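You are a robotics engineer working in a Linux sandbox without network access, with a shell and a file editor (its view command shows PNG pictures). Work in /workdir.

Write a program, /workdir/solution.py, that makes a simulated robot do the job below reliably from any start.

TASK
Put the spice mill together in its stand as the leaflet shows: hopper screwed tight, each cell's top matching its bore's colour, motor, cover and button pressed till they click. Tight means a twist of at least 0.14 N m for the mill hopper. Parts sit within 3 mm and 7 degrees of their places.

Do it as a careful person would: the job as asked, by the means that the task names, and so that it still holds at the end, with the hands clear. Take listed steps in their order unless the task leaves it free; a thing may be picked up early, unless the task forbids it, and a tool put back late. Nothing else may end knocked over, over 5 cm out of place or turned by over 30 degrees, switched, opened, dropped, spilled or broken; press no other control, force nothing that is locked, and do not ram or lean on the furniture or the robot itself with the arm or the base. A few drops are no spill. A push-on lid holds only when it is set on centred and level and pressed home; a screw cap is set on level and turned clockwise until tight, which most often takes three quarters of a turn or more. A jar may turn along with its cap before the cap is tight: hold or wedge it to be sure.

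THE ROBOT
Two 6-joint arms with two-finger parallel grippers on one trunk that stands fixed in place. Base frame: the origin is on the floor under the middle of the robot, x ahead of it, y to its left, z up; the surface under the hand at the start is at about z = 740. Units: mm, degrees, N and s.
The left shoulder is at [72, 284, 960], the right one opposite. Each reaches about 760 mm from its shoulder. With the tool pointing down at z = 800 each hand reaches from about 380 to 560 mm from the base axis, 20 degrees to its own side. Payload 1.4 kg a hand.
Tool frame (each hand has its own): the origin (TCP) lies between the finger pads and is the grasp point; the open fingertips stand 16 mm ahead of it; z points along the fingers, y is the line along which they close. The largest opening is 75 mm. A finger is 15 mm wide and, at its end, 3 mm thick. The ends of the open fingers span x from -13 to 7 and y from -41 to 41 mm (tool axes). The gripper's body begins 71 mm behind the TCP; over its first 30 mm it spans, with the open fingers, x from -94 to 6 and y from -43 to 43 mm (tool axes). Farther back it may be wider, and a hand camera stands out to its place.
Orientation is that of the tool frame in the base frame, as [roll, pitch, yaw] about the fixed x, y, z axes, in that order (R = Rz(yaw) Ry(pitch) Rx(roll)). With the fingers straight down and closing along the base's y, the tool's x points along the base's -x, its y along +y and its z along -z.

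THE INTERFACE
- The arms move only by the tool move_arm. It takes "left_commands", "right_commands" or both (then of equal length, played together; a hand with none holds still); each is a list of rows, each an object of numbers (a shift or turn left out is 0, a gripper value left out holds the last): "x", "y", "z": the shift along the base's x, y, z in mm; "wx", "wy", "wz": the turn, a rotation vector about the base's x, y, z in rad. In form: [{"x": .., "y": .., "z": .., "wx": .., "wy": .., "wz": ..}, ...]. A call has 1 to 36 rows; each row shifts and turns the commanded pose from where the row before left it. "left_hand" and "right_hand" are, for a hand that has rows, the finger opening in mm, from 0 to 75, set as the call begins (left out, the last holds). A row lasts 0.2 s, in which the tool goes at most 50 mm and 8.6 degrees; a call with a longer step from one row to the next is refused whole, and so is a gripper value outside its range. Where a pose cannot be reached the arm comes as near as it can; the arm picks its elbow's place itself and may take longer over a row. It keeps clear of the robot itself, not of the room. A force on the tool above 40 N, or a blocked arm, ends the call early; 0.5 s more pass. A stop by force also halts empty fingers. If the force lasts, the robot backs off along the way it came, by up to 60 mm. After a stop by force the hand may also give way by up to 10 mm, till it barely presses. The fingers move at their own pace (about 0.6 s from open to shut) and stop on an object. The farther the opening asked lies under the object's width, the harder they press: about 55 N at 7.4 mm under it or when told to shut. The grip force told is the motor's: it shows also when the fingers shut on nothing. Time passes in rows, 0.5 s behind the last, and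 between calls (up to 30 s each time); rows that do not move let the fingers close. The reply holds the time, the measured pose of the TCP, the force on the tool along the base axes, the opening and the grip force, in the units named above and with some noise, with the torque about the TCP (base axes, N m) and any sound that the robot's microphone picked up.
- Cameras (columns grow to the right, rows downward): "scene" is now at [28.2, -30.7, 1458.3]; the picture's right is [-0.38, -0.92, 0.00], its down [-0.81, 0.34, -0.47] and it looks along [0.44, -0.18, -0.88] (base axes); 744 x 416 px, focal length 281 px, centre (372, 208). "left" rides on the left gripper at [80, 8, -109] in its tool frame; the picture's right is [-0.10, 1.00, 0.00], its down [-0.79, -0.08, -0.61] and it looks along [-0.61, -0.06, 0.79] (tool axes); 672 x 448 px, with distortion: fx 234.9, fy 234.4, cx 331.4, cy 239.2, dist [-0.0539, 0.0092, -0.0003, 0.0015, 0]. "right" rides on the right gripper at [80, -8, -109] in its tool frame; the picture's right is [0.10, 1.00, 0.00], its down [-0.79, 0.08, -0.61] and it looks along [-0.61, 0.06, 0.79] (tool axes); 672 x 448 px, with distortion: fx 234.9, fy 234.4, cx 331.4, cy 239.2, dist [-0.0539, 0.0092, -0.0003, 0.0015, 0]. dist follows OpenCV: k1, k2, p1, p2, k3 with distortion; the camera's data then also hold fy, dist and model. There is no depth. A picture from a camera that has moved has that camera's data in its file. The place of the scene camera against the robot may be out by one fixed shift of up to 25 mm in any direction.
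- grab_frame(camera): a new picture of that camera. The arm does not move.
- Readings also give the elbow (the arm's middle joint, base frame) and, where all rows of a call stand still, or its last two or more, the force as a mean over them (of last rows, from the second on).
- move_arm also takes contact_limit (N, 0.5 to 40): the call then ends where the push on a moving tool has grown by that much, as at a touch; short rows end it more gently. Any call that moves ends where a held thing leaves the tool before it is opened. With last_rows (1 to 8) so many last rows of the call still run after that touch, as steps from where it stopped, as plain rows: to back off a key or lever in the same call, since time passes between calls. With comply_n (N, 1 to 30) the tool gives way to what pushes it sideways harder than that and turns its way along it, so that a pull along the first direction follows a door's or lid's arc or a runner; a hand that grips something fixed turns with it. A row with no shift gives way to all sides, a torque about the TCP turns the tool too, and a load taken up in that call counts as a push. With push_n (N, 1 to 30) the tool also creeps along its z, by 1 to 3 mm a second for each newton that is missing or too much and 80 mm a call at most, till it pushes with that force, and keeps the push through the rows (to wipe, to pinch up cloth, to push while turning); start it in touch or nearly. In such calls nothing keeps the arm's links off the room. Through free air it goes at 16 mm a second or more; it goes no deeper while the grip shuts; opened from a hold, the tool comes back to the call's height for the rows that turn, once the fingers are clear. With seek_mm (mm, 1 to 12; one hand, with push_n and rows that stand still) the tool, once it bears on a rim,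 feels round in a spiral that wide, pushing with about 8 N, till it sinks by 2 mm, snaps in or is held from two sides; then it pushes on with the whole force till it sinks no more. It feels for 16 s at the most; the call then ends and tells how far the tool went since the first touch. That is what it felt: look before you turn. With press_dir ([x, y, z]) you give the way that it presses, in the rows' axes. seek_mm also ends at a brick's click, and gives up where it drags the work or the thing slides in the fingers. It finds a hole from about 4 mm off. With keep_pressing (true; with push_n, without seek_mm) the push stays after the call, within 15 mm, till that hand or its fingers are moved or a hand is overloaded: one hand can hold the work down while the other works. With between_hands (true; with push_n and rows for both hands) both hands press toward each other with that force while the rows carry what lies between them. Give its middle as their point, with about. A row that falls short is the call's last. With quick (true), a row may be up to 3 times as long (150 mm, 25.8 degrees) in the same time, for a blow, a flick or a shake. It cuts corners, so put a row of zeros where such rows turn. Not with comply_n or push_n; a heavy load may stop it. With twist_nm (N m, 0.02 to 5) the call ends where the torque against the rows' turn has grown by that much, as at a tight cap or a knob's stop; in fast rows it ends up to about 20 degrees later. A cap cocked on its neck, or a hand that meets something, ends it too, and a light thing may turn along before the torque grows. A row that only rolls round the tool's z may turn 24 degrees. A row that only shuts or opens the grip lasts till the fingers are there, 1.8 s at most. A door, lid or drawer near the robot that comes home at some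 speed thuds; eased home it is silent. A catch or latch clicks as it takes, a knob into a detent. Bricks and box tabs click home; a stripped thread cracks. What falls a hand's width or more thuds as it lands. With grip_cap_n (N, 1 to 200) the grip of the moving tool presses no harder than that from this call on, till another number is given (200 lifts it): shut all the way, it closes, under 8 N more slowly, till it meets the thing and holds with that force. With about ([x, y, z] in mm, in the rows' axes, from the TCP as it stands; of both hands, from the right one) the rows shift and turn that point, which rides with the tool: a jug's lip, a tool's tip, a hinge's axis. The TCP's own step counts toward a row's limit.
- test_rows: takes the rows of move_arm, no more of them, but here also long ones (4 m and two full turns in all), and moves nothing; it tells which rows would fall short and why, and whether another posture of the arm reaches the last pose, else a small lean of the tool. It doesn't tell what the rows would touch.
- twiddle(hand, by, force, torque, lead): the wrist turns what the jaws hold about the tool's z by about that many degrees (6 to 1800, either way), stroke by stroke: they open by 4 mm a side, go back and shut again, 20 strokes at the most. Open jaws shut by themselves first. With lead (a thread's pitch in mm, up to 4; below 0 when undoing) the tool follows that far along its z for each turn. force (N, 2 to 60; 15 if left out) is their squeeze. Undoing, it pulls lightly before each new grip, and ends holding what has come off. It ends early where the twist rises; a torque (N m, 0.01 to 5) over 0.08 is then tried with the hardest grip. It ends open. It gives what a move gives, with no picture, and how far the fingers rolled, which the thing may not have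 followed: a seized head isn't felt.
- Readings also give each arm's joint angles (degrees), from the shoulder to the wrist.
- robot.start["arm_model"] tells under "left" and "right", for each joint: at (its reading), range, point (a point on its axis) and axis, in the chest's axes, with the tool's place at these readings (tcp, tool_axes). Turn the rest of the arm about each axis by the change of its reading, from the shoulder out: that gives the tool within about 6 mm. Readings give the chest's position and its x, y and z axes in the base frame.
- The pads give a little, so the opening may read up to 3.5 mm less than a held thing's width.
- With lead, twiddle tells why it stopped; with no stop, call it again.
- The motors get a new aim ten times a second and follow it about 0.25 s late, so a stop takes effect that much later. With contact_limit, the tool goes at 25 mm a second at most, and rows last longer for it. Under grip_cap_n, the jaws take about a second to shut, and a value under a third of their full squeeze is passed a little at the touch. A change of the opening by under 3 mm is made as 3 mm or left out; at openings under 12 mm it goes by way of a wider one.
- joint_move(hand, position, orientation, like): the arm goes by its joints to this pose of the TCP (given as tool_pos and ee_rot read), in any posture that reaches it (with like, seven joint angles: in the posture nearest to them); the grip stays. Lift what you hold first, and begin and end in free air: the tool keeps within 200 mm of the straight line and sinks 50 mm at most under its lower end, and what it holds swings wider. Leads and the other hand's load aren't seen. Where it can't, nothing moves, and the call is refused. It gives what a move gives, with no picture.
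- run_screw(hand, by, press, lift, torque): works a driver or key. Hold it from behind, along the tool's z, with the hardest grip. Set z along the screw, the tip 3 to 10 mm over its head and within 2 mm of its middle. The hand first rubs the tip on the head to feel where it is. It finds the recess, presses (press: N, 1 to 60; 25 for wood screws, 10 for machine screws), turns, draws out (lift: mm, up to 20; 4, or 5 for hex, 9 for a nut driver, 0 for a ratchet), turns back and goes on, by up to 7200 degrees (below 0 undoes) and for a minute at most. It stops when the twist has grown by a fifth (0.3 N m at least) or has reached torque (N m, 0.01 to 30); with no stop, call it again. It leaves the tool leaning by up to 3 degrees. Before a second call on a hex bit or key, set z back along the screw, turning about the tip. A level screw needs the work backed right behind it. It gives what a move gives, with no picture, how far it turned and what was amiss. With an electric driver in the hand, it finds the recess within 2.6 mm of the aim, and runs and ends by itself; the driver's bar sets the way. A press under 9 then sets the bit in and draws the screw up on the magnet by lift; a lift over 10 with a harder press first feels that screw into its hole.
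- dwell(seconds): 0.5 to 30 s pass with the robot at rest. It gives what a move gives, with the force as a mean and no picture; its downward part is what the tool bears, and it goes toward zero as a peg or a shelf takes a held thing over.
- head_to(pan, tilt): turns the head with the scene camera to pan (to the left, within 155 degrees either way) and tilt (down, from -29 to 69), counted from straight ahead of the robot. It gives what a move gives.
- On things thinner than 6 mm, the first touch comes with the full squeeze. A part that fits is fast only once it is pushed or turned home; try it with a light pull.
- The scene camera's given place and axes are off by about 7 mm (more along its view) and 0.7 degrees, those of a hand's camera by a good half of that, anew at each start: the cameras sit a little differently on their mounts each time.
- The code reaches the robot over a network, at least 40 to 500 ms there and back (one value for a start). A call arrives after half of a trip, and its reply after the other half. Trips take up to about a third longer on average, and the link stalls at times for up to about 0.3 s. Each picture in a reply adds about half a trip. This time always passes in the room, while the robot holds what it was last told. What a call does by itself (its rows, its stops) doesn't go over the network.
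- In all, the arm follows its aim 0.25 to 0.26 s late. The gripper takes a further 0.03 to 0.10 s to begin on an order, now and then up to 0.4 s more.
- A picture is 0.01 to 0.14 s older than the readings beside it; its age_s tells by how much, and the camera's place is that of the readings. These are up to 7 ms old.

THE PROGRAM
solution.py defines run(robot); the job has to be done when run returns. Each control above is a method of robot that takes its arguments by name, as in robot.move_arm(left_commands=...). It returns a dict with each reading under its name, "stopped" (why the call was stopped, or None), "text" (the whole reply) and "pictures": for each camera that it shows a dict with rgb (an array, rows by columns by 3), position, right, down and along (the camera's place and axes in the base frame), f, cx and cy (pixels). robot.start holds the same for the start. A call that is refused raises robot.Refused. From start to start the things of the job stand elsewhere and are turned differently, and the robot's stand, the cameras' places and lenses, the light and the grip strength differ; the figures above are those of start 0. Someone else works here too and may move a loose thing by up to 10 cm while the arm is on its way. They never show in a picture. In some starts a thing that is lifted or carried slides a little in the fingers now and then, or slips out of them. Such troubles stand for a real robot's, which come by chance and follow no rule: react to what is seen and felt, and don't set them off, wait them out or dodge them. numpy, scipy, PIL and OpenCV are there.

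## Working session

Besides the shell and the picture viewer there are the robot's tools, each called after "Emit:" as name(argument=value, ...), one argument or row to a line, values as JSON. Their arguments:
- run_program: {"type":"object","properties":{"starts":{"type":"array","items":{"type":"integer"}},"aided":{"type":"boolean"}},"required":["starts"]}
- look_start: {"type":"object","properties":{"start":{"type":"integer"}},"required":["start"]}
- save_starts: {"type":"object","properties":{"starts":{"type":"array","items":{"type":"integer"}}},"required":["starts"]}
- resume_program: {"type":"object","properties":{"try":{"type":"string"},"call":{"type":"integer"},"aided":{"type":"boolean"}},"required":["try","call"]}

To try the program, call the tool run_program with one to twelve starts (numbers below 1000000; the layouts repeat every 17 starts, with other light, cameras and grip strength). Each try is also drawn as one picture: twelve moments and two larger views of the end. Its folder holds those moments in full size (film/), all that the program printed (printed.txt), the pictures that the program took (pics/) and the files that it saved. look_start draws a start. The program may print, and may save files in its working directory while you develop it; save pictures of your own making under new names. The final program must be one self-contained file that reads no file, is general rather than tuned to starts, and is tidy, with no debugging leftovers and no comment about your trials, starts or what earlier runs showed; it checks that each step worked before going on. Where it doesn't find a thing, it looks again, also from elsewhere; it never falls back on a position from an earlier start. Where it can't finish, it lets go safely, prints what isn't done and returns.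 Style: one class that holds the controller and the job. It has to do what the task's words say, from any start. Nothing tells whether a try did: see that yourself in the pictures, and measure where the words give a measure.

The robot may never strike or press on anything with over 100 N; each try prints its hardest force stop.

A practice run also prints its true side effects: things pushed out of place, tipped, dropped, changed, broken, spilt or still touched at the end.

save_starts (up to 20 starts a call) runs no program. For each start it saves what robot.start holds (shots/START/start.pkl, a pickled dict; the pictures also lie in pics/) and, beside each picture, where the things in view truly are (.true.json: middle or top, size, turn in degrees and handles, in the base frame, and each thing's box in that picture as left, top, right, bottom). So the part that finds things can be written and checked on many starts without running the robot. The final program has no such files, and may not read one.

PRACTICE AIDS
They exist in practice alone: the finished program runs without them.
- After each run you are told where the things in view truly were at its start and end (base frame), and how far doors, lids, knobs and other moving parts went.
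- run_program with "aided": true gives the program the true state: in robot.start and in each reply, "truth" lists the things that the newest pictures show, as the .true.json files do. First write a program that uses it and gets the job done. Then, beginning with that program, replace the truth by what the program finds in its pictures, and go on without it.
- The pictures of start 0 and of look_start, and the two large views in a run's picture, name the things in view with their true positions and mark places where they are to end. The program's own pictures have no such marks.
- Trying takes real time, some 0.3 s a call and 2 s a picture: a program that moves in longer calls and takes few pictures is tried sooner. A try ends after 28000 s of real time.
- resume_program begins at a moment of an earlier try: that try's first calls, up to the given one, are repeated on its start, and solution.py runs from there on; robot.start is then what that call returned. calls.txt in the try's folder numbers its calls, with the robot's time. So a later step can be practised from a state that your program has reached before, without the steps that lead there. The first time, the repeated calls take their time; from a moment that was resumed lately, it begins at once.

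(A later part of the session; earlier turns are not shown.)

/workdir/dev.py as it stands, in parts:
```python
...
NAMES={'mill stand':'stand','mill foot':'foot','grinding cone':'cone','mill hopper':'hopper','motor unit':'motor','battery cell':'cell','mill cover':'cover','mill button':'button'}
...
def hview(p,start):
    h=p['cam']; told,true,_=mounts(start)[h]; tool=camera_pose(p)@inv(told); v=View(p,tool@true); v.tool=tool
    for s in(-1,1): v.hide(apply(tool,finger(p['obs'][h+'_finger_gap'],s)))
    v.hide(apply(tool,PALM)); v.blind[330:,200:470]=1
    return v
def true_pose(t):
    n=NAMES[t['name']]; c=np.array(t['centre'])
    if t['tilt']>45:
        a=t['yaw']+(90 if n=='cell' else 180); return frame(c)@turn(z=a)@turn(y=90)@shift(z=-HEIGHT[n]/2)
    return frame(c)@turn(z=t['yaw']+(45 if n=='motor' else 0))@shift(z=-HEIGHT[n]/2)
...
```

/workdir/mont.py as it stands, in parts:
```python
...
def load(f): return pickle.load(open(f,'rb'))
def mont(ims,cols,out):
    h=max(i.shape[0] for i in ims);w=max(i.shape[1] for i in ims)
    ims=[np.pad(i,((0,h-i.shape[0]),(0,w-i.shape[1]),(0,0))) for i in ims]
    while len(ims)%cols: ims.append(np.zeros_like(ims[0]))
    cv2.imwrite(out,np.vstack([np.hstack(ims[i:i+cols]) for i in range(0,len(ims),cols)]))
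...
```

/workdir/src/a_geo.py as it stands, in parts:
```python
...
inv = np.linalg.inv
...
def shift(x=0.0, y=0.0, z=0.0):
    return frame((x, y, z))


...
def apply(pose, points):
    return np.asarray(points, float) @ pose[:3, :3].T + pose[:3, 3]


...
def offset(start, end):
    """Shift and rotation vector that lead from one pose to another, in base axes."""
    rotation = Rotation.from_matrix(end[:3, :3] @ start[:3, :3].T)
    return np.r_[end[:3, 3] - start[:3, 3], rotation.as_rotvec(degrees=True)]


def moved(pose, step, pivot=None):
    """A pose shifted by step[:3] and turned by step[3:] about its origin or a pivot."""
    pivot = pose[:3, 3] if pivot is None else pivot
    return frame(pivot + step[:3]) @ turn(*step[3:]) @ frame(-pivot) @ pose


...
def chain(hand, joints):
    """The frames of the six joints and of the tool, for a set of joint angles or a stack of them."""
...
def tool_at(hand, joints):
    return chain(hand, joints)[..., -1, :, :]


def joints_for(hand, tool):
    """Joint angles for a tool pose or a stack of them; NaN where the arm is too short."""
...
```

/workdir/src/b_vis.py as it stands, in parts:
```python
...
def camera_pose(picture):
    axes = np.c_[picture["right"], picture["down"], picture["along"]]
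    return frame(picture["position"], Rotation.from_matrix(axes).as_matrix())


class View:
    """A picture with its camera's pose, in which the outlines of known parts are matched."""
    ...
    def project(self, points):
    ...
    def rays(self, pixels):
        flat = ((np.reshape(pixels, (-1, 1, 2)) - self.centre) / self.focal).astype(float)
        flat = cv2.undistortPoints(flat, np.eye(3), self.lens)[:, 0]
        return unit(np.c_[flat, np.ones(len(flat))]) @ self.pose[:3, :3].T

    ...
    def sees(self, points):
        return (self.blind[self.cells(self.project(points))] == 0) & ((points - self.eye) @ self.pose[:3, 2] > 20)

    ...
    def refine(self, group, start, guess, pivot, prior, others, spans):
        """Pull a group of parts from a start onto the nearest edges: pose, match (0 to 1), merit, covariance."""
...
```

Emit:
run_program(
  starts=[10,8,1,15],
  aided=true,
)

```text
start 10: the program ran to its end; ended at 190 s after 72 calls; force stops 0; side effects: none; picture: runs/008_start10/film.png
truly, at the start (base frame, mm): mill stand middle [470.0, 41.0, 751.0], turned 109.0 degrees; mill foot middle [566.0, 154.0, 762.0], turned -81.0 degrees; grinding cone middle [678.0, 6.0, 773.0], turned -16.0 degrees; battery cell middle [446.0, -65.0, 755.0], turned -85.0 degrees; battery cell middle [449.0, -98.0, 755.0], turned -85.0 degrees; battery cell middle [452.0, -132.0, 755.0], turned -85.0 degrees; battery cell middle [454.0, -166.0, 755.0], turned -85.0 degrees; mill hopper middle [569.0, -117.0, 760.0], turned 89.0 degrees; motor unit middle [608.0, 11.0, 769.0], turned 109.0 degrees; mill cover middle [595.0, -222.0, 765.0], turned -119.0 degrees; mill button middle [344.0, -121.0, 747.0], turned 76.0 degrees; drive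 spindle middle [450.0, -483.0, 777.0], turned -90.0 degrees; food pusher middle [450.0, -619.0, 767.0], turned -90.0 degrees; paddle knob middle [450.0, -550.0, 748.0], turned 180.0 degrees; whipping paddle middle [480.0, -385.0, 769.0], turned -75.0 degrees; processor base middle [575.0, -571.0, 807.0], turned -90.0 degrees
truly, at the end (base frame, mm): mill stand middle [470.0, 41.0, 751.0], turned 109.0 degrees; mill foot middle [566.0, 154.0, 762.0], turned -81.0 degrees; grinding cone middle [678.0, 6.0, 773.0], turned -16.0 degrees; battery cell middle [446.0, -65.0, 755.0], turned -85.0 degrees; battery cell middle [449.0, -98.0, 755.0], turned -85.0 degrees; battery cell middle [452.0, -132.0, 755.0], turned -85.0 degrees; battery cell middle [454.0, -166.0, 755.0], turned -85.0 degrees; mill hopper middle [569.0, -117.0, 760.0], turned 89.0 degrees; motor unit middle [608.0, 11.0, 769.0], turned 109.0 degrees; mill cover middle [595.0, -222.0, 765.0], turned -119.0 degrees; mill button middle [344.0, -121.0, 747.0], turned 76.0 degrees; drive spindle middle [450.0, -483.0, 777.0], turned -90.0 degrees; food pusher middle [450.0, -619.0, 767.0], turned -90.0 degrees; paddle knob middle [450.0, -550.0, 748.0], turned 180.0 degrees
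5.4 left [-0.5  0.5  0.1  0.   0.1  0. ] None
8.1 right [ 0.2 -1.3 -1.  -0.   0.2  0.6] None
15.3 left [-1.1  0.8  0.6  0.2  0.5 -0.2] None
21.5 left [ 0.4  1.3  1.6 -0.  -0.3  0.5] None
26.9 left [-1.2  1.1 -2.1  0.3  0.2 -0.4] None
33.0 left [ 1.  -0.1  0.1  0.2 -0.3  0.5] None
40.4 left [-1.4 -0.8 -1.7  0.3  0.7 -0.4] None
44.2 left [-2.3 -0.3  1.1 -0.3  0.2  0.1] None
49.4 left [ 0.2  1.3 -1.5  0.3 -0.1  0.3] None
54.3 left [ 2.1  0.3  1.  -0.3 -0.3  0.2] None
59.1 left [-1.2 -0.  -1.8  0.1  0.4 -0.2] None
63.5 left [ 1.9 -0.2 -0.  -0.2 -0.3  0.3] None
68.1 left [-0.4  0.6 -1.4  0.1  0.3  0.5] None
73.5 left [ 0.6  0.2  1.5  0.1 -0.1  0.6] None
79.7 left [ 0.8 -0.8  1.1 -0.2  0.1 -0.2] None
86.3 left [-0.5  0.9 -0.2  0.3  0.6  0.5] None
92.4 left [ 0.4 -0.5 -0.7  0.3  0.4 -0.4] None
98.8 left [ 1.2 -0.2  1.9 -0.3 -0.1 -0.3] None
100.2 left [ 1.1 -0.6 -1.4 -0.1  0.1 -0.4] None
107.2 left [1.4 1.7 0.2 0.  0.2 0.3] None
116.2 right [ 0.5 -0.4 -2.  -0.1  0.4  0.4] None
120.3 right [ 1.2 -1.6  0.2 -0.2  0.1 -0.5] None
124.1 right [-1.7  0.1 -4.2 -0.6  0.5  0.5] None
128.7 right [ 0.9 -1.9 -2.4 -0.1  0.2 -0.5] None
132.3 right [-1.4 -1.1 -0.7 -0.3  0.3 -0.5] None
136.7 right [-0.1 -0.9  1.   0.2 -0.5 -0.3] None
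140.7 right [-0.6  0.2 -1.2  0.3 -0.   0.4] None
145.6 right [-1.5 -2.1 -1.9 -0.3  0.4 -0.6] None
150.2 right [0.1 1.7 1.3 0.5 0.  0.3] None
155.5 right [-1.6 -1.2 -3.3 -0.1  0.6 -0.4] None
159.9 right [ 0.8 -0.7 -0.2 -0.1 -0.1 -0.3] None
164.3 right [-1.2 -0.2  1.   0.3  0.   0.3] None
168.3 right [-2.4 -0.6 -2.4 -0.1  0.6 -0.7] None
173.4 right [-0.5  1.1  1.3  0.4  0.  -0. ] None
177.8 right [-1.4 -0.4 -2.1 -0.1  0.3  0.4] None
182.2 right [-0.6  1.9  1.8  0.4 -0.3  0.4] None
183.8 right [-1.1  0.8  0.1  0.4 -0.1  0.3] None
189.8 right [-1.4  0.1 -0.8 -0.2 -0.3  0.4] None

start 8: the program ran to its end; ended at 182 s after 72 calls; force stops 0; side effects: none; picture: runs/008_start8/film.png
truly, at the start (base frame, mm): mill stand middle [363.0, 201.0, 751.0], turned 122.0 degrees; mill foot middle [519.0, 206.0, 762.0], turned 144.0 degrees; grinding cone middle [617.0, 202.0, 773.0], turned -53.0 degrees; battery cell middle [468.0, -7.0, 755.0], turned -93.0 degrees; battery cell middle [466.0, -41.0, 755.0], turned -93.0 degrees; battery cell middle [464.0, -75.0, 755.0], turned -93.0 degrees; battery cell middle [462.0, -109.0, 755.0], turned -93.0 degrees; mill hopper middle [567.0, 294.0, 760.0], turned 115.0 degrees; motor unit middle [556.0, 24.0, 769.0], turned -50.0 degrees; mill cover middle [572.0, -80.0, 765.0], turned 105.0 degrees; mill button middle [305.0, 6.0, 747.0], turned -170.0 degrees; drive spindle middle [450.0, -433.0, 777.0], turned -90.0 degrees; paddle knob middle [450.0, -500.0, 748.0], turned 180.0 degrees; food pusher middle [450.0, -569.0, 767.0], turned -90.0 degrees; whipping paddle middle [480.0, -335.0, 769.0], turned -75.0 degrees; processor base middle [575.0, -521.0, 807.0], turned -90.0 degrees
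truly, at the end (base frame, mm): mill stand middle [363.0, 201.0, 751.0], turned 122.0 degrees; mill foot middle [519.0, 206.0, 762.0], turned 144.0 degrees; grinding cone middle [617.0, 202.0, 773.0], turned -53.0 degrees; battery cell middle [468.0, -7.0, 755.0], turned -93.0 degrees; battery cell middle [466.0, -41.0, 755.0], turned -93.0 degrees; battery cell middle [464.0, -75.0, 755.0], turned -93.0 degrees; battery cell middle [462.0, -109.0, 755.0], turned -93.0 degrees; mill hopper middle [567.0, 294.0, 760.0], turned 115.0 degrees; motor unit middle [556.0, 24.0, 769.0], turned -50.0 degrees; mill cover middle [572.0, -80.0, 765.0], turned 105.0 degrees; mill button middle [305.0, 6.0, 747.0], turned -170.0 degrees; food pusher middle [450.0, -569.0, 767.0], turned -90.0 degrees
5.0 left [ 0.5 -0.5  0.5  0.   0.2  0.4] None
8.0 right [ 0.4 -1.   0.  -0.3  0.   0.4] None
14.5 left [-0.3 -2.   1.  -0.2 -0.2  0.3] None
18.6 left [-0.9 -0.  -1.5  0.1  0.4 -0.2] None
22.3 left [ 0.8 -0.6  0.1  0.3 -0.2 -0.5] None
29.2 left [-0.   0.3  1.8  0.4 -0.   0.2] None
36.9 left [-2.  -0.3 -0.3  0.   0.6 -0.3] None
41.0 left [-1.2 -0.3  1.4 -0.3  0.4 -0.2] None
45.5 left [-0.5 -0.6 -0.1  0.4 -0.1  0.5] None
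50.8 left [-1.5 -1.  -1.8 -0.2  0.7 -0.1] None
56.3 left [-0.1  0.   0.1  0.5  0.6  0.3] None
61.2 left [-0.7 -2.1  2.8 -0.6 -0.6 -0.3] None
65.5 left [-0.1 -2.3  0.9 -0.2  0.1  0.2] None
70.6 left [ 0.5  1.2  2.7  0.7 -0.6  0.2] None
75.9 left [-1.7 -1.   1.1  0.   0.2 -0.3] None
80.0 left [-0.8 -0.1  2.4  0.2  0.2  0.5] None
84.5 left [-0.6 -0.5 -0.1  0.2  0.4 -0.1] None
90.2 left [-2.4 -1.2  1.  -0.1  0.2 -0.3] None
91.3 left [-1.8 -1.3 -0.3 -0.2 -0.1 -0.2] None
96.1 left [-0.1 -0.9  0.2  0.1 -0.3 -0. ] None
105.5 right [ 0.7 -0.6 -0.5 -0.2 -0.2 -0.2] None
110.0 right [-1.7 -0.1 -1.3  0.   0.2  0.4] None
114.7 right [ 0.1 -1.3 -2.1 -0.4 -0.1 -0.2] None
120.0 right [-1.2  0.2 -1.9 -0.2  0.6  0.2] None
124.2 right [ 0.2 -0.5  1.2  0.  -0.4 -0.1] None
128.5 right [-2.1 -0.8 -2.  -0.2  0.4  0.2] None
132.2 right [-0.7 -0.7  0.8 -0.4  0.2 -0.4] None
135.9 right [-0.8  0.1  1.7  0.3 -0.1 -0.1] None
139.8 right [-1.4  0.   2.   0.1  0.   0.3] None
143.8 right [ 0.3  0.5 -0.4  0.2 -0.1  0. ] None
147.9 right [-0.4 -1.4 -1.9 -0.5  0.3 -0.5] None
151.4 right [-1.7 -0.1 -2.9  0.1  0.5  0.2] None
155.5 right [ 0.1 -0.1  0.5 -0.2 -0.3 -0.3] None
163.2 right [-1.1  0.1 -2.5 -0.3  0.5  0.2] None
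169.1 right [-1.4 -0.8 -2.4 -0.5  0.3 -0.4] None
174.0 right [ 0.   1.4  0.6  0.4 -0.3  0.6] None
175.5 right [-0.7  1.6  0.7  0.1  0.2  0.5] None
181.9 right [-0.4 -1.9 -0.8 -0.3  0.1 -0.1] None

start 1: the program ran to its end; ended at 184 s after 72 calls; force stops 0; side effects: none; picture: runs/008_start1/film.png
truly, at the start (base frame, mm): mill stand middle [522.0, 139.0, 751.0], turned -87.0 degrees; mill foot middle [633.0, 14.0, 762.0], turned -2.0 degrees; grinding cone middle [502.0, 270.0, 773.0], turned 55.0 degrees; battery cell middle [473.0, -12.0, 755.0], turned -96.0 degrees; battery cell middle [470.0, -45.0, 755.0], turned -96.0 degrees; battery cell middle [467.0, -79.0, 755.0], turned -96.0 degrees; battery cell middle [463.0, -113.0, 755.0], turned -96.0 degrees; mill hopper middle [370.0, -64.0, 760.0], turned 130.0 degrees; motor unit middle [559.0, -66.0, 769.0], turned 151.0 degrees; mill cover middle [630.0, 190.0, 765.0], turned -82.0 degrees; mill button middle [400.0, 147.0, 747.0], turned 8.0 degrees; drive spindle middle [450.0, -433.0, 777.0], turned -90.0 degrees; paddle knob middle [450.0, -500.0, 748.0], turned 180.0 degrees; food pusher middle [450.0, -569.0, 767.0], turned -90.0 degrees; whipping paddle middle [480.0, -335.0, 769.0], turned -75.0 degrees; processor base middle [575.0, -521.0, 807.0], turned -90.0 degrees
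truly, at the end (base frame, mm): mill stand middle [522.0, 139.0, 751.0], turned -87.0 degrees; mill foot middle [633.0, 14.0, 762.0], turned -2.0 degrees; grinding cone middle [502.0, 270.0, 773.0], turned 55.0 degrees; battery cell middle [473.0, -12.0, 755.0], turned -96.0 degrees; battery cell middle [470.0, -45.0, 755.0], turned -96.0 degrees; battery cell middle [467.0, -79.0, 755.0], turned -96.0 degrees; battery cell middle [463.0, -113.0, 755.0], turned -96.0 degrees; mill hopper middle [370.0, -64.0, 760.0], turned 130.0 degrees; motor unit middle [559.0, -66.0, 769.0], turned 151.0 degrees; mill cover middle [630.0, 190.0, 765.0], turned -82.0 degrees; mill button middle [400.0, 147.0, 747.0], turned 8.0 degrees; food pusher middle [450.0, -569.0, 767.0], turned -90.0 degrees; drive spindle middle [450.0, -433.0, 777.0], turned -90.0 degrees; paddle knob middle [450.0, -500.0, 748.0], turned 180.0 degrees
5.0 left [ 0.1  0.4 -1.1  0.1  0.3  0.1] None
7.8 right [ 0.3  1.3 -0.7 -0.1  0.1  0.4] None
14.4 left [-0.7  0.6 -1.  -0.   0.3 -0. ] None
20.1 left [ 1.9  1.2  1.5  0.  -0.4  0.4] None
25.3 left [-2.7  0.6 -2.1  0.   0.4 -0.6] None
30.8 left [ 0.5  0.7  1.   0.1 -0.2  0.3] None
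37.8 left [-1.4  0.4 -1.9 -0.1  0.7 -0.4] None
41.1 left [-2.2 -0.1  0.3 -0.2  0.2  0.1] None
45.9 left [-1.   0.5 -1.5  0.3  0.1  0.3] None
50.2 left [ 1.4  1.5  0.9 -0.2 -0.5  0.4] None
54.8 left [-1.1 -0.4 -1.2  0.2  0.2 -0.1] None
59.0 left [ 2.   2.1  2.  -0.1 -0.5  0.6] None
63.5 left [-0.9 -0.8  0.   0.2  0.5  0.2] None
68.5 left [ 0.6  1.4  1.9 -0.1 -0.1  0.5] None
74.5 left [ 0.1 -0.3  1.5 -0.2 -0.1 -0.3] None
80.9 left [1.1 1.3 0.9 0.  0.  0.2] None
86.4 left [-1.8 -0.5 -0.6  0.1  0.4 -0.2] None
92.4 left [ 1.1 -0.4  3.  -0.3 -0.5 -0.3] None
93.6 left [ 0.6  0.5  0.6 -0.2 -0.3 -0.3] None
100.8 left [-0.6  1.7  0.2 -0.   0.3  0.2] None
110.8 right [-0.4  0.9 -1.5 -0.   0.3  0.2] None
116.6 right [-0.1 -0.1 -0.7 -0.1  0.3 -0.1] None
120.1 right [ 0.8 -0.6  1.2 -0.1  0.1 -0.4] None
123.7 right [ 1.8 -0.1 -0.8  0.1 -0.2 -0.3] None
127.9 right [ 1.9  1.6  0.8  0.4 -0.6 -0.3] None
132.3 right [-0.4  1.5  0.3  0.1 -0.2  0.4] None
137.9 right [-0.5 -0.9 -3.4 -0.4  0.6 -0.4] None
142.0 right [ 1.5 -0.4  1.2 -0.3 -0.1 -0.5] None
145.8 right [-0.9  0.9  1.1  0.1  0.1  0.2] None
149.2 right [ 0.9  1.2 -2.9  0.2  0.3 -0.2] None
153.3 right [ 1.   2.2  1.3  0.3 -0.4  0.4] None
157.5 right [ 0.3  2.1 -2.7  0.3  0.   0. ] None
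161.4 right [ 1.7 -1.7  0.5 -0.3 -0.1 -0.5] None
165.8 right [-1.4  0.5 -2.3  0.2  0.4  0.4] None
171.7 right [ 0.2  0.2  2.1  0.1 -0.   0.3] None
177.7 right [-0.1  1.4 -2.6 -0.   0.5 -0.5] None
178.9 right [ 1.   1.3 -3.6 -0.   0.2 -0.4] None
183.5 right [ 1.3 -0.9 -0.7  0.  -0.   0.2] None

start 15: the program ran to its end; ended at 200 s after 71 calls; force stops 0; side effects: none; picture: runs/008_start15/film.png
truly, at the start (base frame, mm): mill stand middle [599.0, 17.0, 751.0], turned 24.0 degrees; mill foot middle [358.0, 119.0, 762.0], turned -8.0 degrees; grinding cone middle [404.0, -98.0, 773.0], turned 178.0 degrees; battery cell middle [481.0, 38.0, 755.0], turned -91.0 degrees; battery cell middle [480.0, 4.0, 755.0], turned -91.0 degrees; battery cell middle [480.0, -30.0, 755.0], turned -91.0 degrees; battery cell middle [479.0, -64.0, 755.0], turned -91.0 degrees; mill hopper middle [613.0, 186.0, 760.0], turned 139.0 degrees; motor unit middle [484.0, -195.0, 769.0], turned 114.0 degrees; mill cover middle [633.0, -220.0, 765.0], turned -24.0 degrees; mill button middle [427.0, -277.0, 747.0], turned -108.0 degrees; cell rest middle [480.0, -13.0, 747.0], turned -91.0 degrees; whipping paddle middle [480.0, -385.0, 769.0], turned -75.0 degrees; drive spindle middle [450.0, -483.0, 777.0], turned -90.0 degrees; processor lid middle [650.0, -365.0, 765.0], turned 180.0 degrees; paddle knob middle [450.0, -550.0, 748.0], turned 180.0 degrees
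truly, at the end (base frame, mm): mill stand middle [599.0, 17.0, 751.0], turned 24.0 degrees; mill foot middle [358.0, 119.0, 762.0], turned -8.0 degrees; grinding cone middle [404.0, -98.0, 773.0], turned 178.0 degrees; battery cell middle [481.0, 38.0, 755.0], turned -91.0 degrees; battery cell middle [480.0, 4.0, 755.0], turned -91.0 degrees; battery cell middle [480.0, -30.0, 755.0], turned -91.0 degrees; battery cell middle [479.0, -64.0, 755.0], turned -91.0 degrees; mill hopper middle [613.0, 186.0, 760.0], turned 139.0 degrees; motor unit middle [484.0, -195.0, 769.0], turned 114.0 degrees; mill cover middle [633.0, -220.0, 765.0], turned -24.0 degrees; mill button middle [427.0, -277.0, 747.0], turned -108.0 degrees; drive spindle middle [450.0, -483.0, 777.0], turned -90.0 degrees; food pusher middle [450.0, -619.0, 767.0], turned -90.0 degrees; paddle knob middle [450.0, -550.0, 748.0], turned 180.0 degrees
5.3 left [ 0.   1.1 -0.1  0.2  0.1  0.3] None
10.2 right [-0.2  0.4 -0.8 -0.1  0.1 -0.1] None
17.9 left [-0.2 -1.6 -0.3 -0.1  0.2  0. ] None
22.9 left [-0.1 -2.   1.7 -0.6 -0.2 -0.3] None
29.0 left [ 0.8  1.1  0.8  0.3 -0.   0.5] None
35.4 left [-4.6  0.8 -3.1  0.2  0.5 -0.4] None
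39.7 left [ 0.3  1.8 -2.5  0.2  0.2  0.4] None
43.9 left [ 2.   1.   1.5 -0.6 -0.2  0.5] None
48.3 left [-0.3  3.  -2.1  0.1  0.7  0.5] None
53.2 left [ 3.3  2.1  1.9  0.  -0.1  0.5] None
57.6 left [ 2.8  1.1 -0.5  0.3  0.2  0.3] None
62.3 left [-2.1  2.3 -0.6  0.6  0.4 -0.4] None
67.6 left [ 2.4  1.5  2.1  0.2 -0.   0.1] None
72.4 left [ 0.3 -2.1 -1.4  0.1  0.5 -0.2] None
76.4 left [-1.5 -0.8  2.9 -0.1  0.  -0.3] None
80.8 left [-0.7 -0.5  0.4 -0.7 -0.1 -0.3] None
85.0 left [ 0.7 -0.8 -1.6 -0.2 -0.1 -0.3] None
89.1 left [-0.9  2.   0.4 -0.1  0.2  0.3] None
90.9 left [ 1.2  1.7 -2.7 -0.1  0.2  0.3] None
98.6 left [ 1.9  0.7  0.3  0.2 -0.3 -0. ] None
106.5 right [-1.9  4.3 -2.2 -0.2  0.2 -0.4] None
113.1 right [-1.4 -0.9 -0.5 -0.1  0.2  0.5] None
118.6 right [ 2.1 -0.5  1.6  0.1 -0.2 -0.3] None
123.2 right [ 0.7  1.2  3.5  0.3 -0.2  0.1] None
128.9 right [ 0.1 -0.8  3.3  0.2 -0.4  0.4] None
134.7 right [-1.6 -0.  -1.   0.2  0.1  0. ] None
140.1 right [ 1.8 -1.1  0.7 -0.1 -0.  -0.4] None
145.8 right [ 0.   1.4 -1.   0.2  0.1  0.3] None
152.6 right [ 2.1  1.4 -0.6  0.1  0.   0.3] None
158.0 right [ 0.5  1.6 -1.8 -0.2 -0.1 -0. ] None
163.6 right [-0.4 -1.1 -1.3 -0.2  0.5 -0.4] None
169.3 right [ 1.9 -0.   0.5 -0.  -0.   0.3] None
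175.6 right [-0.6 -0.9  1.5 -0.1  0.  -0.2] None
180.4 right [ 2.7  2.8  0.8  0.1 -0.1  0.4] None
186.8 right [-2.3 -1.8 -0.3 -0.1  0.3  0.2] None
192.9 right [-1.5  1.2 -1.8 -0.2  0.6 -0.2] None
194.9 right [-0.2 -0.1 -1.5 -0.1  0.  -0.2] None
199.4 right [-0.5 -2.5  2.3 -0.2 -0.1  0. ] None
```

```bash
cd /workdir; ls runs
```

```text
002_start2
003_start2
004_start4
005_start4
006_start6
007_start10
008_start1
008_start10
008_start15
008_start8
```

```bash
cd /workdir && cat > tmp/b.py <<'E'
import sys; sys.path.insert(0,'.')
from dev import *
out={}
for s in (10,8,1,15):
    for f in sorted(glob.glob(f'runs/008_start{s}/0*_e.pkl')):
        p=load(f); v=hview(p,s); h=p['cam']
        B=[(NAMES[t['name']],true_pose(t)) for t in p['all'] if t['name'] in NAMES]
        for i,(n,P) in enumerate(B):
            if n=='cell': B[i]=(n,P)
            if n=='cover': B[i]=(n,shift(z=.5)@P)
        G=[(n,P) for n,P in B if n!='cell' and v.sees(P[:3,3][None])[0]]
        good=[]
        for n,P in G:
            if n not in('stand','motor','cone','foot','hopper'): continue
            pose,m,cov=v.fit([(n,np.eye(4))],P,np.diag([12,12,12,4,4,4.])**2,[b for b in B if b[1] is not P and b[0]!='cell'][:0])
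            good.append((m,pose,P,n))
        best=None
        for m,pose,P,n in sorted(good,key=lambda a:-a[0])[:3]:
            c=apply(P,[0,0,HEIGHT[n]/2]); D=moved(np.eye(4),offset(P@shift(z=HEIGHT[n]/2),pose@shift(z=HEIGHT[n]/2)),c)
            r=v.refine(G,D,np.eye(4),v.tool[:3,3],inv(np.diag([12,12,12,4,4,4.])**2),(),(6,4,3,2,1.5,1,.8))
            if best is None or r[1]>best[1]: best=r
        if best is None: continue
        true=inv(best[0])@v.tool; e=offset(v.tool,true)
        out.setdefault((s,h),[]).append((joints_for(h,v.tool),e,best[3],best[1]))
        if s==10: print(s,h,joints_for(h,v.tool).round(0),e.round(1),round(best[1],2),len(G))
pickle.dump(out,open('tmp/err.pkl','wb'))
E
python tmp/b.py
```

```text
10 left [ 34.  -7. 146. -13.  92.   2.] [-3.5  1.3  0.1  1.  -0.5 -2. ] 0.58 7
10 left [ 15.  54.  62.  27.  44. -43.] [ 0.1  4.1  0.9 -0.6 -1.  -1.4] 0.6 5
10 left [ 42.  10. 125.  13. 105.  22.] [-2.8  2.1 -0.9  0.5  0.4 -1.8] 0.6 6
10 left [ 13.  58.  44.  58.  55. -57.] [ 1.1  3.1  2.1 -1.1 -0.7 -1.4] 0.61 6
10 left [ 48.  29.  98.  32. 129.  57.] [-2.6  1.7 -3.9  0.8  1.4 -1.3] 0.57 6
10 left [ 43.  45.  73.  24. 134.  42.] [-0.5  0.8 -5.1  1.2  1.4 -1.6] 0.57 4
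10 left [ 50.   5. 133.  -1. 121.  29.] [-2.2  2.6 -2.9  1.3  0.3 -1.7] 0.58 7
10 left [ 31.  42.  82.  15. 100.  12.] [-1.4  3.6 -1.4  0.6  0.4 -1.9] 0.6 5
10 left [ 40.  10. 134. -13. 106.  14.] [-1.5  3.  -1.8  1.   0.  -1.9] 0.57 7
10 left [28. 34. 91. 18. 91.  1.] [-1.6  2.9 -0.1  0.2  0.1 -1.9] 0.56 6
10 left [ 21.   2. 141. -18.  68. -15.] [-2.3  2.3  0.9  0.4 -0.9 -1.9] 0.56 7
10 left [ 14.  44.  76.  17.  45. -37.] [-1.   3.7  1.1 -0.4 -1.  -1.6] 0.61 5
10 left [ 34.  45.  60.  64. 103.  49.] [-2.3  0.6 -0.3 -0.4  1.  -1.3] 0.54 6
10 left [ 12.  50.  62.  36.  43. -49.] [ 0.2  4.2  1.9 -0.8 -1.  -1.4] 0.62 6
10 left [ 27.  -2. 143. -15.  79.  -7.] [-2.   3.4  0.5  0.7 -0.7 -1.9] 0.56 7
10 left [ 32.  56.  53.  31. 108.  21.] [-0.4  4.8 -3.2  0.5  0.5 -1.7] 0.63 3
10 right [ 58.  52.  50.  72. 128.  81.] [ 0.5 -2.8 -1.8 -0.8 -0.3 -0.9] 0.54 7
10 right [ 43.  51.  59.  48. 118.  48.] [ 0.3 -3.3 -1.4 -0.8  0.2 -1.1] 0.51 6
10 right [ 64.  36.  87.  39. 144.  67.] [-0.1 -3.9 -2.3 -0.6 -0.3 -0.5] 0.51 6
10 right [ 40.  25. 102.   3. 115.  20.] [ 0.7 -4.8 -2.7 -0.3  0.8 -0.6] 0.55 4
10 right [ 48.  21. 124. -21. 111.  14.] [ 0.7 -6.4 -3.4 -0.4  0.6 -0.8] 0.5 5
10 right [31. 40. 81. 20. 93.  4.] [ 0.3 -4.3 -1.8 -0.4  0.8 -0.8] 0.52 5
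10 right [ 44.  42.  61.  53. 106.  33.] [-0.4 -3.4 -0.9 -0.9  0.4 -0.9] 0.5 6
10 right [ 24.  42.  63.  39.  76. -18.] [ 0.1 -4.1 -2.4 -0.6  1.  -1. ] 0.56 4
10 right [44. 44. 68. 60. 94. 30.] [ 0.5 -3.7 -0.1 -1.3 -0.1 -1. ] 0.55 7
10 right [ 20.  26. 105.  -4.  67. -15.] [-1.2 -3.1 -3.8 -0.2  1.2 -0.9] 0.57 4
10 right [ 21.  35.  88.  32.  43. -58.] [ 0.5 -6.4 -1.8 -0.9  1.  -1.4] 0.54 4
10 right [ 24.  38.  86.  16.  76. -16.] [ 0.1 -5.2 -2.2 -0.5  0.9 -1.2] 0.54 4
10 right [ 23.  29. 108.  -0.  44. -37.] [-1.2 -3.6 -3.5 -0.7  1.3 -1.1] 0.52 4
10 right [ 20.  56.  48.  41.  54. -40.] [-1.  -2.6 -2.5 -0.7  1.2 -1.1] 0.58 4
10 right [ 36.  35.  92.  15.  76. -17.] [-0.4 -6.3 -2.9 -0.9  0.7 -1.2] 0.53 4
10 right [ 26.  53.  51.  56.  83. -17.] [ 0.7 -3.7 -1.5 -0.3  0.6 -0.6] 0.54 4
```

```bash
cd /workdir && cat > tmp/c.py <<'E'
import sys; sys.path.insert(0,'.')
from dev import *
out=load('tmp/err.pkl')
def jac(h,q):
    T=tool_at(h,q); return np.array([offset(T,tool_at(h,q+.01*np.eye(6)[j]))*100 for j in range(6)]).T
def grav(h,q):
    F=chain(h,q); g=np.zeros(6)
    pts=[((F[1,:3,3]+F[2,:3,3])/2,1.0,1),((F[2,:3,3]+F[3,:3,3])/2,0.9,2),(F[3,:3,3],.4,2),(F[4,:3,3],.4,3),(F[5,:3,3],.35,4),(apply(F[6],[-44,0,-90]),.7,5)]
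    F2=[chain(h,q+.01*np.eye(6)[j]) for j in range(6)]
    def U(F): return np.dot([1,.9,.4,.4,.35,.7],[(F[1,2,3]+F[2,2,3])/2,(F[2,2,3]+F[3,2,3])/2,F[3,2,3],F[4,2,3],F[5,2,3],apply(F[6],[-44,0,-90])[2]])*9.81e-3
    return np.array([-(U(f)-U(F))/np.radians(.01) for f in F2])
for mode in('const','joint','joint+cam','joint+cam+sag','joint+cam+sag+base'):
  print(mode)
  for (s,h),L in out.items():
    A=[];b=[];W=[]
    for q,e,cov,m in L:
        if m<.4: continue
        J=jac(h,q); M=tool_at(h,q)[:3,:3]; cols=[];sig=[]
        if mode=='const': cols=[np.eye(6)]; sig=[10]*3+[4]*3
        else: cols=[J]; sig=[1,1,1,2,2,2]
        if 'cam' in mode: cols.append(np.kron(np.eye(2),M)); sig+=[1,1,1,.3,.3,.3]
        if 'sag' in mode: cols.append((J*grav(h,q))[:,1:5]); sig+=[.1,.1,.5,.5]
        if 'base' in mode: cols.append(np.eye(6)[:,:3]); sig+=[3]*3
        A.append(np.hstack(cols)); b.append(e); W.append(np.linalg.cholesky(inv(cov+np.diag([.7,.7,.7,.15,.15,.15])**2)).T)
    AA=np.vstack([w@a for w,a in zip(W,A)]+[np.diag(1/np.array(sig))]); bb=np.concatenate([w@e for w,e in zip(W,b)]+[np.zeros(len(sig))])
    x=np.linalg.lstsq(AA,bb)[0]; r=np.array([e-a@x for a,e in zip(A,b)])
    print(' ',s,h[0],len(b),r.std(0),x if mode!='const' else x.round(1))
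E
python tmp/c.py
```

```text
const
  10 l 16 [1.22 1.19 2.06 0.73 0.8  0.24] [-1.5  2.8 -0.9  0.3 -0.1 -1.7]
  10 r 16 [0.64 1.23 0.95 0.29 0.5  0.23] [-0.  -4.2 -2.1 -0.6  0.6 -1. ]
  8 l 16 [1.37 3.4  3.53 1.61 1.05 0.47] [ 1.2  3.1 -2.3  1.5  1.  -2.5]
  8 r 16 [1.15 1.15 1.95 0.84 0.55 0.53] [-1.7  3.1  2.9  0.3 -1.1 -1.6]
  1 l 16 [1.88 2.84 2.3  0.59 0.53 0.5 ] [ 1.3  6.  -6.4  2.8  1.7 -0.2]
  1 r 16 [0.87 1.83 2.26 0.76 0.51 0.26] [ 1.2 -3.7 -4.1 -0.5  1.2  0.2]
  15 l 16 [1.13 0.53 2.18 0.49 0.44 0.26] [-0.9  3.4 -2.8  0.6  0.7  0.6]
  15 r 14 [1.43 2.2  1.9  0.42 0.4  0.32] [-0.8 -2.   1.8  0.9  0.7 -0.2]
joint
  10 l 16 [0.55 1.28 1.21 0.12 0.16 0.15] [-0.53 -0.27  0.57 -0.11 -1.42 -2.05]
  10 r 16 [0.99 1.31 0.78 0.17 0.15 0.24] [-0.23  0.15 -0.03  0.74  0.6   0.6 ]
  8 l 16 [1.57 2.42 1.54 0.25 0.32 0.21] [-0.33  1.48 -1.88  2.72 -0.28 -3.49]
  8 r 16 [1.4  0.78 1.24 0.13 0.14 0.24] [ 0.7  -1.27  1.82 -2.36  1.59  2.08]
  1 l 16 [2.25 2.35 2.42 0.29 0.15 0.34] [-0.45  1.42 -1.86  3.09  0.68 -1.63]
  1 r 16 [0.81 1.37 1.15 0.3  0.51 0.27] [-0.53  1.09 -1.46  1.93 -0.61 -0.4 ]
  15 l 16 [0.93 0.5  2.2  0.37 0.31 0.28] [-0.18  0.16 -0.07  0.86  0.29  0.34]
  15 r 14 [1.11 1.07 1.24 0.27 0.26 0.1 ] [-0.71  0.   -0.37  0.87 -1.29  0.08]
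joint+cam
  10 l 16 [0.52 0.8  0.98 0.07 0.13 0.15] [-0.55  0.11  0.22 -0.03 -1.48 -2.01  0.07 -0.15 -2.01 -0.07 -0.19  0.06]
  10 r 16 [0.84 1.18 0.77 0.17 0.15 0.24] [-0.19  0.38 -0.06  0.56  0.57  0.59 -0.6  -0.45 -1.65  0.06  0.01  0.04]
  8 l 16 [1.48 1.79 1.82 0.18 0.26 0.21] [-0.36  1.4  -1.66  2.73 -0.18 -3.47 -2.04  0.27  0.85  0.13 -0.24  0.06]
  8 r 16 [0.93 0.94 1.19 0.14 0.13 0.25] [ 0.79 -1.12  1.37 -2.05  1.51  2.06  1.59 -0.29 -0.42  0.19  0.    0.07]
  1 l 16 [2.15 2.32 2.13 0.27 0.25 0.32] [-0.57  1.14 -1.57  2.87  0.55 -1.61  0.29 -1.13  0.95 -0.18  0.3   0.11]
  1 r 16 [0.8  1.38 1.37 0.25 0.16 0.25] [-0.46  1.44 -1.82  2.3  -0.26 -0.36 -0.93  0.1  -1.2  -0.36 -0.62 -0.02]
  15 l 16 [0.86 0.52 2.14 0.37 0.33 0.27] [-0.19  0.27  0.07  0.59  0.19  0.32 -0.97  0.02 -0.95 -0.1   0.06 -0.01]
  15 r 14 [0.69 0.92 0.83 0.17 0.23 0.12] [-0.74  0.32 -0.27  0.72 -1.4  -0.01 -2.09  0.38 -2.05  0.27 -0.25 -0.03]
joint+cam+sag
  10 l 16 [0.52 0.78 0.97 0.08 0.12 0.15] [-0.56 -0.26  0.48 -0.06 -1.51 -2.03  0.54 -0.18 -1.42 -0.09 -0.17  0.06  0.03 -0.05  0.18 -0.01]
  10 r 16 [0.84 1.14 0.65 0.18 0.14 0.21] [-0.19  0.44  0.43  0.59  0.56  0.57 -0.91 -0.47 -1.08  0.07 -0.18  0.05 -0.01 -0.09  0.27  0.58]
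  8 l 16 [0.8  1.63 1.39 0.23 0.15 0.21] [-0.37  1.78 -1.75  2.67 -0.05 -3.39 -1.22 -0.17  1.8   0.25 -0.19  0.09 -0.05 -0.04  0.8  -0.4 ]
  8 r 16 [0.93 0.89 0.82 0.13 0.11 0.26] [ 0.77 -2.12  1.31 -2.02  1.44  2.03  1.54 -0.41  0.21  0.2  -0.02  0.07  0.07  0.03  0.04  0.27]
  1 l 16 [1.67 2.37 1.44 0.33 0.37 0.2 ] [-0.56  1.71 -1.43  2.65  0.52 -1.61 -1.09 -0.92  0.8  -0.2  -0.23  0.1  -0.03 -0.07  0.73  1.28]
  1 r 16 [0.68 1.36 1.26 0.26 0.19 0.18] [-0.46  1.35 -1.72  2.23 -0.28 -0.39 -1.01  0.05 -0.3  -0.35 -0.84 -0.01  0.   -0.04  0.49  0.66]
  15 l 16 [1.02 0.6  1.88 0.33 0.27 0.26] [-0.23 -0.57 -2.16  0.3   0.23  0.32 -1.21 -0.47  0.08 -0.01 -0.17  0.03  0.06  0.34  0.61  0.62]
  15 r 14 [0.67 0.87 0.74 0.19 0.11 0.13] [-0.78 -0.37 -0.14  0.62 -1.48 -0.06 -1.48  0.18 -0.74  0.33 -0.19 -0.01  0.04 -0.02  0.45  0.07]
joint+cam+sag+base
  10 l 16 [0.42 0.76 0.97 0.08 0.11 0.15] [-0.68 -0.13  0.55 -0.3  -1.49 -2.1   1.02 -0.17 -1.16  0.01 -0.2   0.06  0.01  0.    0.06  0.02  0.17 -1.39  2.22]
  10 r 16 [0.82 0.84 0.64 0.15 0.14 0.2 ] [ 0.21  0.36  0.57  0.2   0.53  0.87  0.35 -0.05 -0.58  0.34 -0.21  0.02 -0.01 -0.04  0.28  0.66  3.6  -2.77  2.82]
  8 l 16 [0.7  0.85 0.77 0.18 0.08 0.22] [-0.18  0.09 -0.6   2.27 -0.11 -3.23 -0.51 -0.98 -0.59  0.08 -0.28  0.14  0.01  0.08  0.48 -0.15  7.99 -0.96 -0.88]
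  8 r 16 [0.9  0.88 0.79 0.12 0.11 0.25] [ 0.47 -1.77  1.03 -1.86  1.46  1.85  0.81 -0.18 -0.27 -0.01 -0.02  0.05  0.07 -0.01  0.08  0.21 -2.92  1.26 -0.87]
  1 l 16 [0.77 1.54 1.23 0.22 0.17 0.22] [-0.46 -0.86 -0.02  2.45  0.67 -1.58 -0.12 -1.   -1.24 -0.15 -0.14  0.1   0.03  0.14  0.23  1.04  9.95 -5.09 -1.32]
  1 r 16 [0.56 1.03 1.09 0.24 0.16 0.18] [-0.01 -0.11 -0.59  2.25 -0.28 -0.07  0.34  0.47 -1.22 -0.06 -0.87 -0.03  0.04 -0.03  0.3   0.75  7.18 -0.85 -1.57]
  15 l 16 [0.99 0.7  1.87 0.34 0.27 0.26] [-0.16 -0.38 -1.76 -0.02  0.22  0.39 -0.64 -0.89  0.24 -0.07 -0.19  0.05  0.05  0.35  0.47  0.65  1.53  0.29  2.61]
  15 r 14 [0.57 0.82 0.72 0.17 0.11 0.13] [-0.7  -0.46  0.25  0.11 -1.47 -0.01 -1.01  0.2  -0.68  0.36 -0.22 -0.01  0.04  0.03  0.38  0.11  1.85 -0.11  2.6 ]
```

```bash
cd /workdir && cat > tmp/b.py <<'E'
import sys; sys.path.insert(0,'.')
from dev import *
import json
for s in range(17):
    st=load(f'shots/{s}/start.pkl'); p=st['pictures']['scene']; v=View(p,camera_pose(p))
    T=json.load(open(f'shots/{s}/pics/000_scene.true.json'))['things']
    G=[(NAMES[t['name']],true_pose(t)) for t in T if t['name'] in NAMES and 'box' in t]
    pose,m,cov=v.fit(G,np.eye(4),np.diag([20,20,20,.7,.7,.7])**2)
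    c=np.array([500,0,750.]); d=v.rays(v.project(apply(pose,c)))[0]; hit=v.eye+d*(750-v.eye[2])/d[2]
    print(s,len(G),round(p['f']),v.eye,st['head pan, tilt'],apply(pose,c)-c,offset(np.eye(4),pose)[3:],hit-c,round(m,2))
ims=[]
for s in (10,8,1,15): ims.append(load(f'runs/008_start{s}/scene.pkl')[0]['rgb'][:,:,::-1])
mont(ims,2,'tmp/a.png')
E
python tmp/b.py
```

```text
0 11 281 [  28.2  -30.7 1458.3] [-22.4, 61.7] [ 3.85 10.79  9.99] [-0.68 -0.68 -0.5 ] [10.66 11.38  0.  ] 0.79
1 10 279 [  47.6   29.5 1476.5] [17.5, 50.1] [-33.21  -9.95   7.01] [-0.62  0.63  0.46] [-29.12 -10.33   0.  ] 0.7
2 11 264 [  27.2   -5.  1453. ] [-3.9, 65.8] [ 3.06  2.93 12.09] [ 0.25  0.07 -0.38] [11.39  3.07  0.  ] 0.72
3 11 285 [  19.6   41.5 1456.1] [32.3, 63.3] [  4.93 -10.96  12.31] [ 0.39  0.18 -0.52] [ 13.54 -11.89   0.  ] 0.69
4 11 269 [  49.2   14.1 1474.3] [8.4, 51.5] [ -3.18 -11.45   7.51] [0.63 0.15 0.34] [  1.5  -11.72  -0.  ] 0.78
5 11 309 [  38.1    8.6 1461.9] [5.8, 59.2] [-10.84   2.81   1.11] [0.31 0.33 0.14] [-10.13   2.81   0.  ] 0.64
6 9 324 [  37.8    5.5 1461.5] [3.8, 59.6] [-1.34  3.75 28.9 ] [ 0.16 -1.18 -0.61] [18.18  3.68  0.  ] 0.7
7 8 296 [  37.2   -4.5 1460.9] [-3.1, 60.0] [13.54 -5.73 -6.13] [-0.32  0.08  0.1 ] [ 9.47 -5.72  0.  ] 0.71
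8 9 301 [  40.9    8.4 1464.7] [5.5, 57.5] [12.94 -4.43 11.59] [ 0.3  -0.27  0.36] [20.72 -4.64  0.  ] 0.68
9 8 279 [  40.8    8.4 1464.5] [5.6, 57.6] [-15.39   4.87  28.23] [ 0.56 -0.82 -0.47] [2.87 4.72 0.  ] 0.63
10 10 254 [  46.3  -17.3 1471.5] [-10.6, 53.1] [-4.73 -0.99 24.23] [ 0.3  -0.51 -0.19] [10.87 -0.42  0.  ] 0.74
11 11 324 [  34.7  -28.2 1462.9] [-19.2, 58.6] [14.44 -1.95  5.13] [-0.1  -0.12  0.01] [17.92 -1.76  0.  ] 0.69
12 9 346 [  40.3    7.6 1463.9] [5.1, 57.9] [-15.72   9.29   5.61] [-0.14 -0.61 -0.38] [-12.2    9.31   0.  ] 0.63
13 10 304 [  41.4    9.2 1465.1] [6.0, 57.1] [ -0.3  -18.19  -2.79] [0.35 0.45 0.23] [ -2.08 -18.09   0.  ] 0.66
14 10 310 [  49.7   23.3 1477. ] [13.7, 49.8] [-2.67 30.57 23.79] [0.72 0.06 0.18] [12.47 30.82  0.  ] 0.6
15 10 305 [  41.    -0.9 1464.3] [-0.6, 57.6] [ 3.4  15.03 14.02] [0.52 0.15 0.56] [12.66 15.35  0.  ] 0.66
16 9 267 [  37.5   12.  1461.8] [8.2, 59.4] [ 4.3   6.68 12.28] [ 0.23  0.03 -0.13] [12.49  6.59  0.  ] 0.59
```

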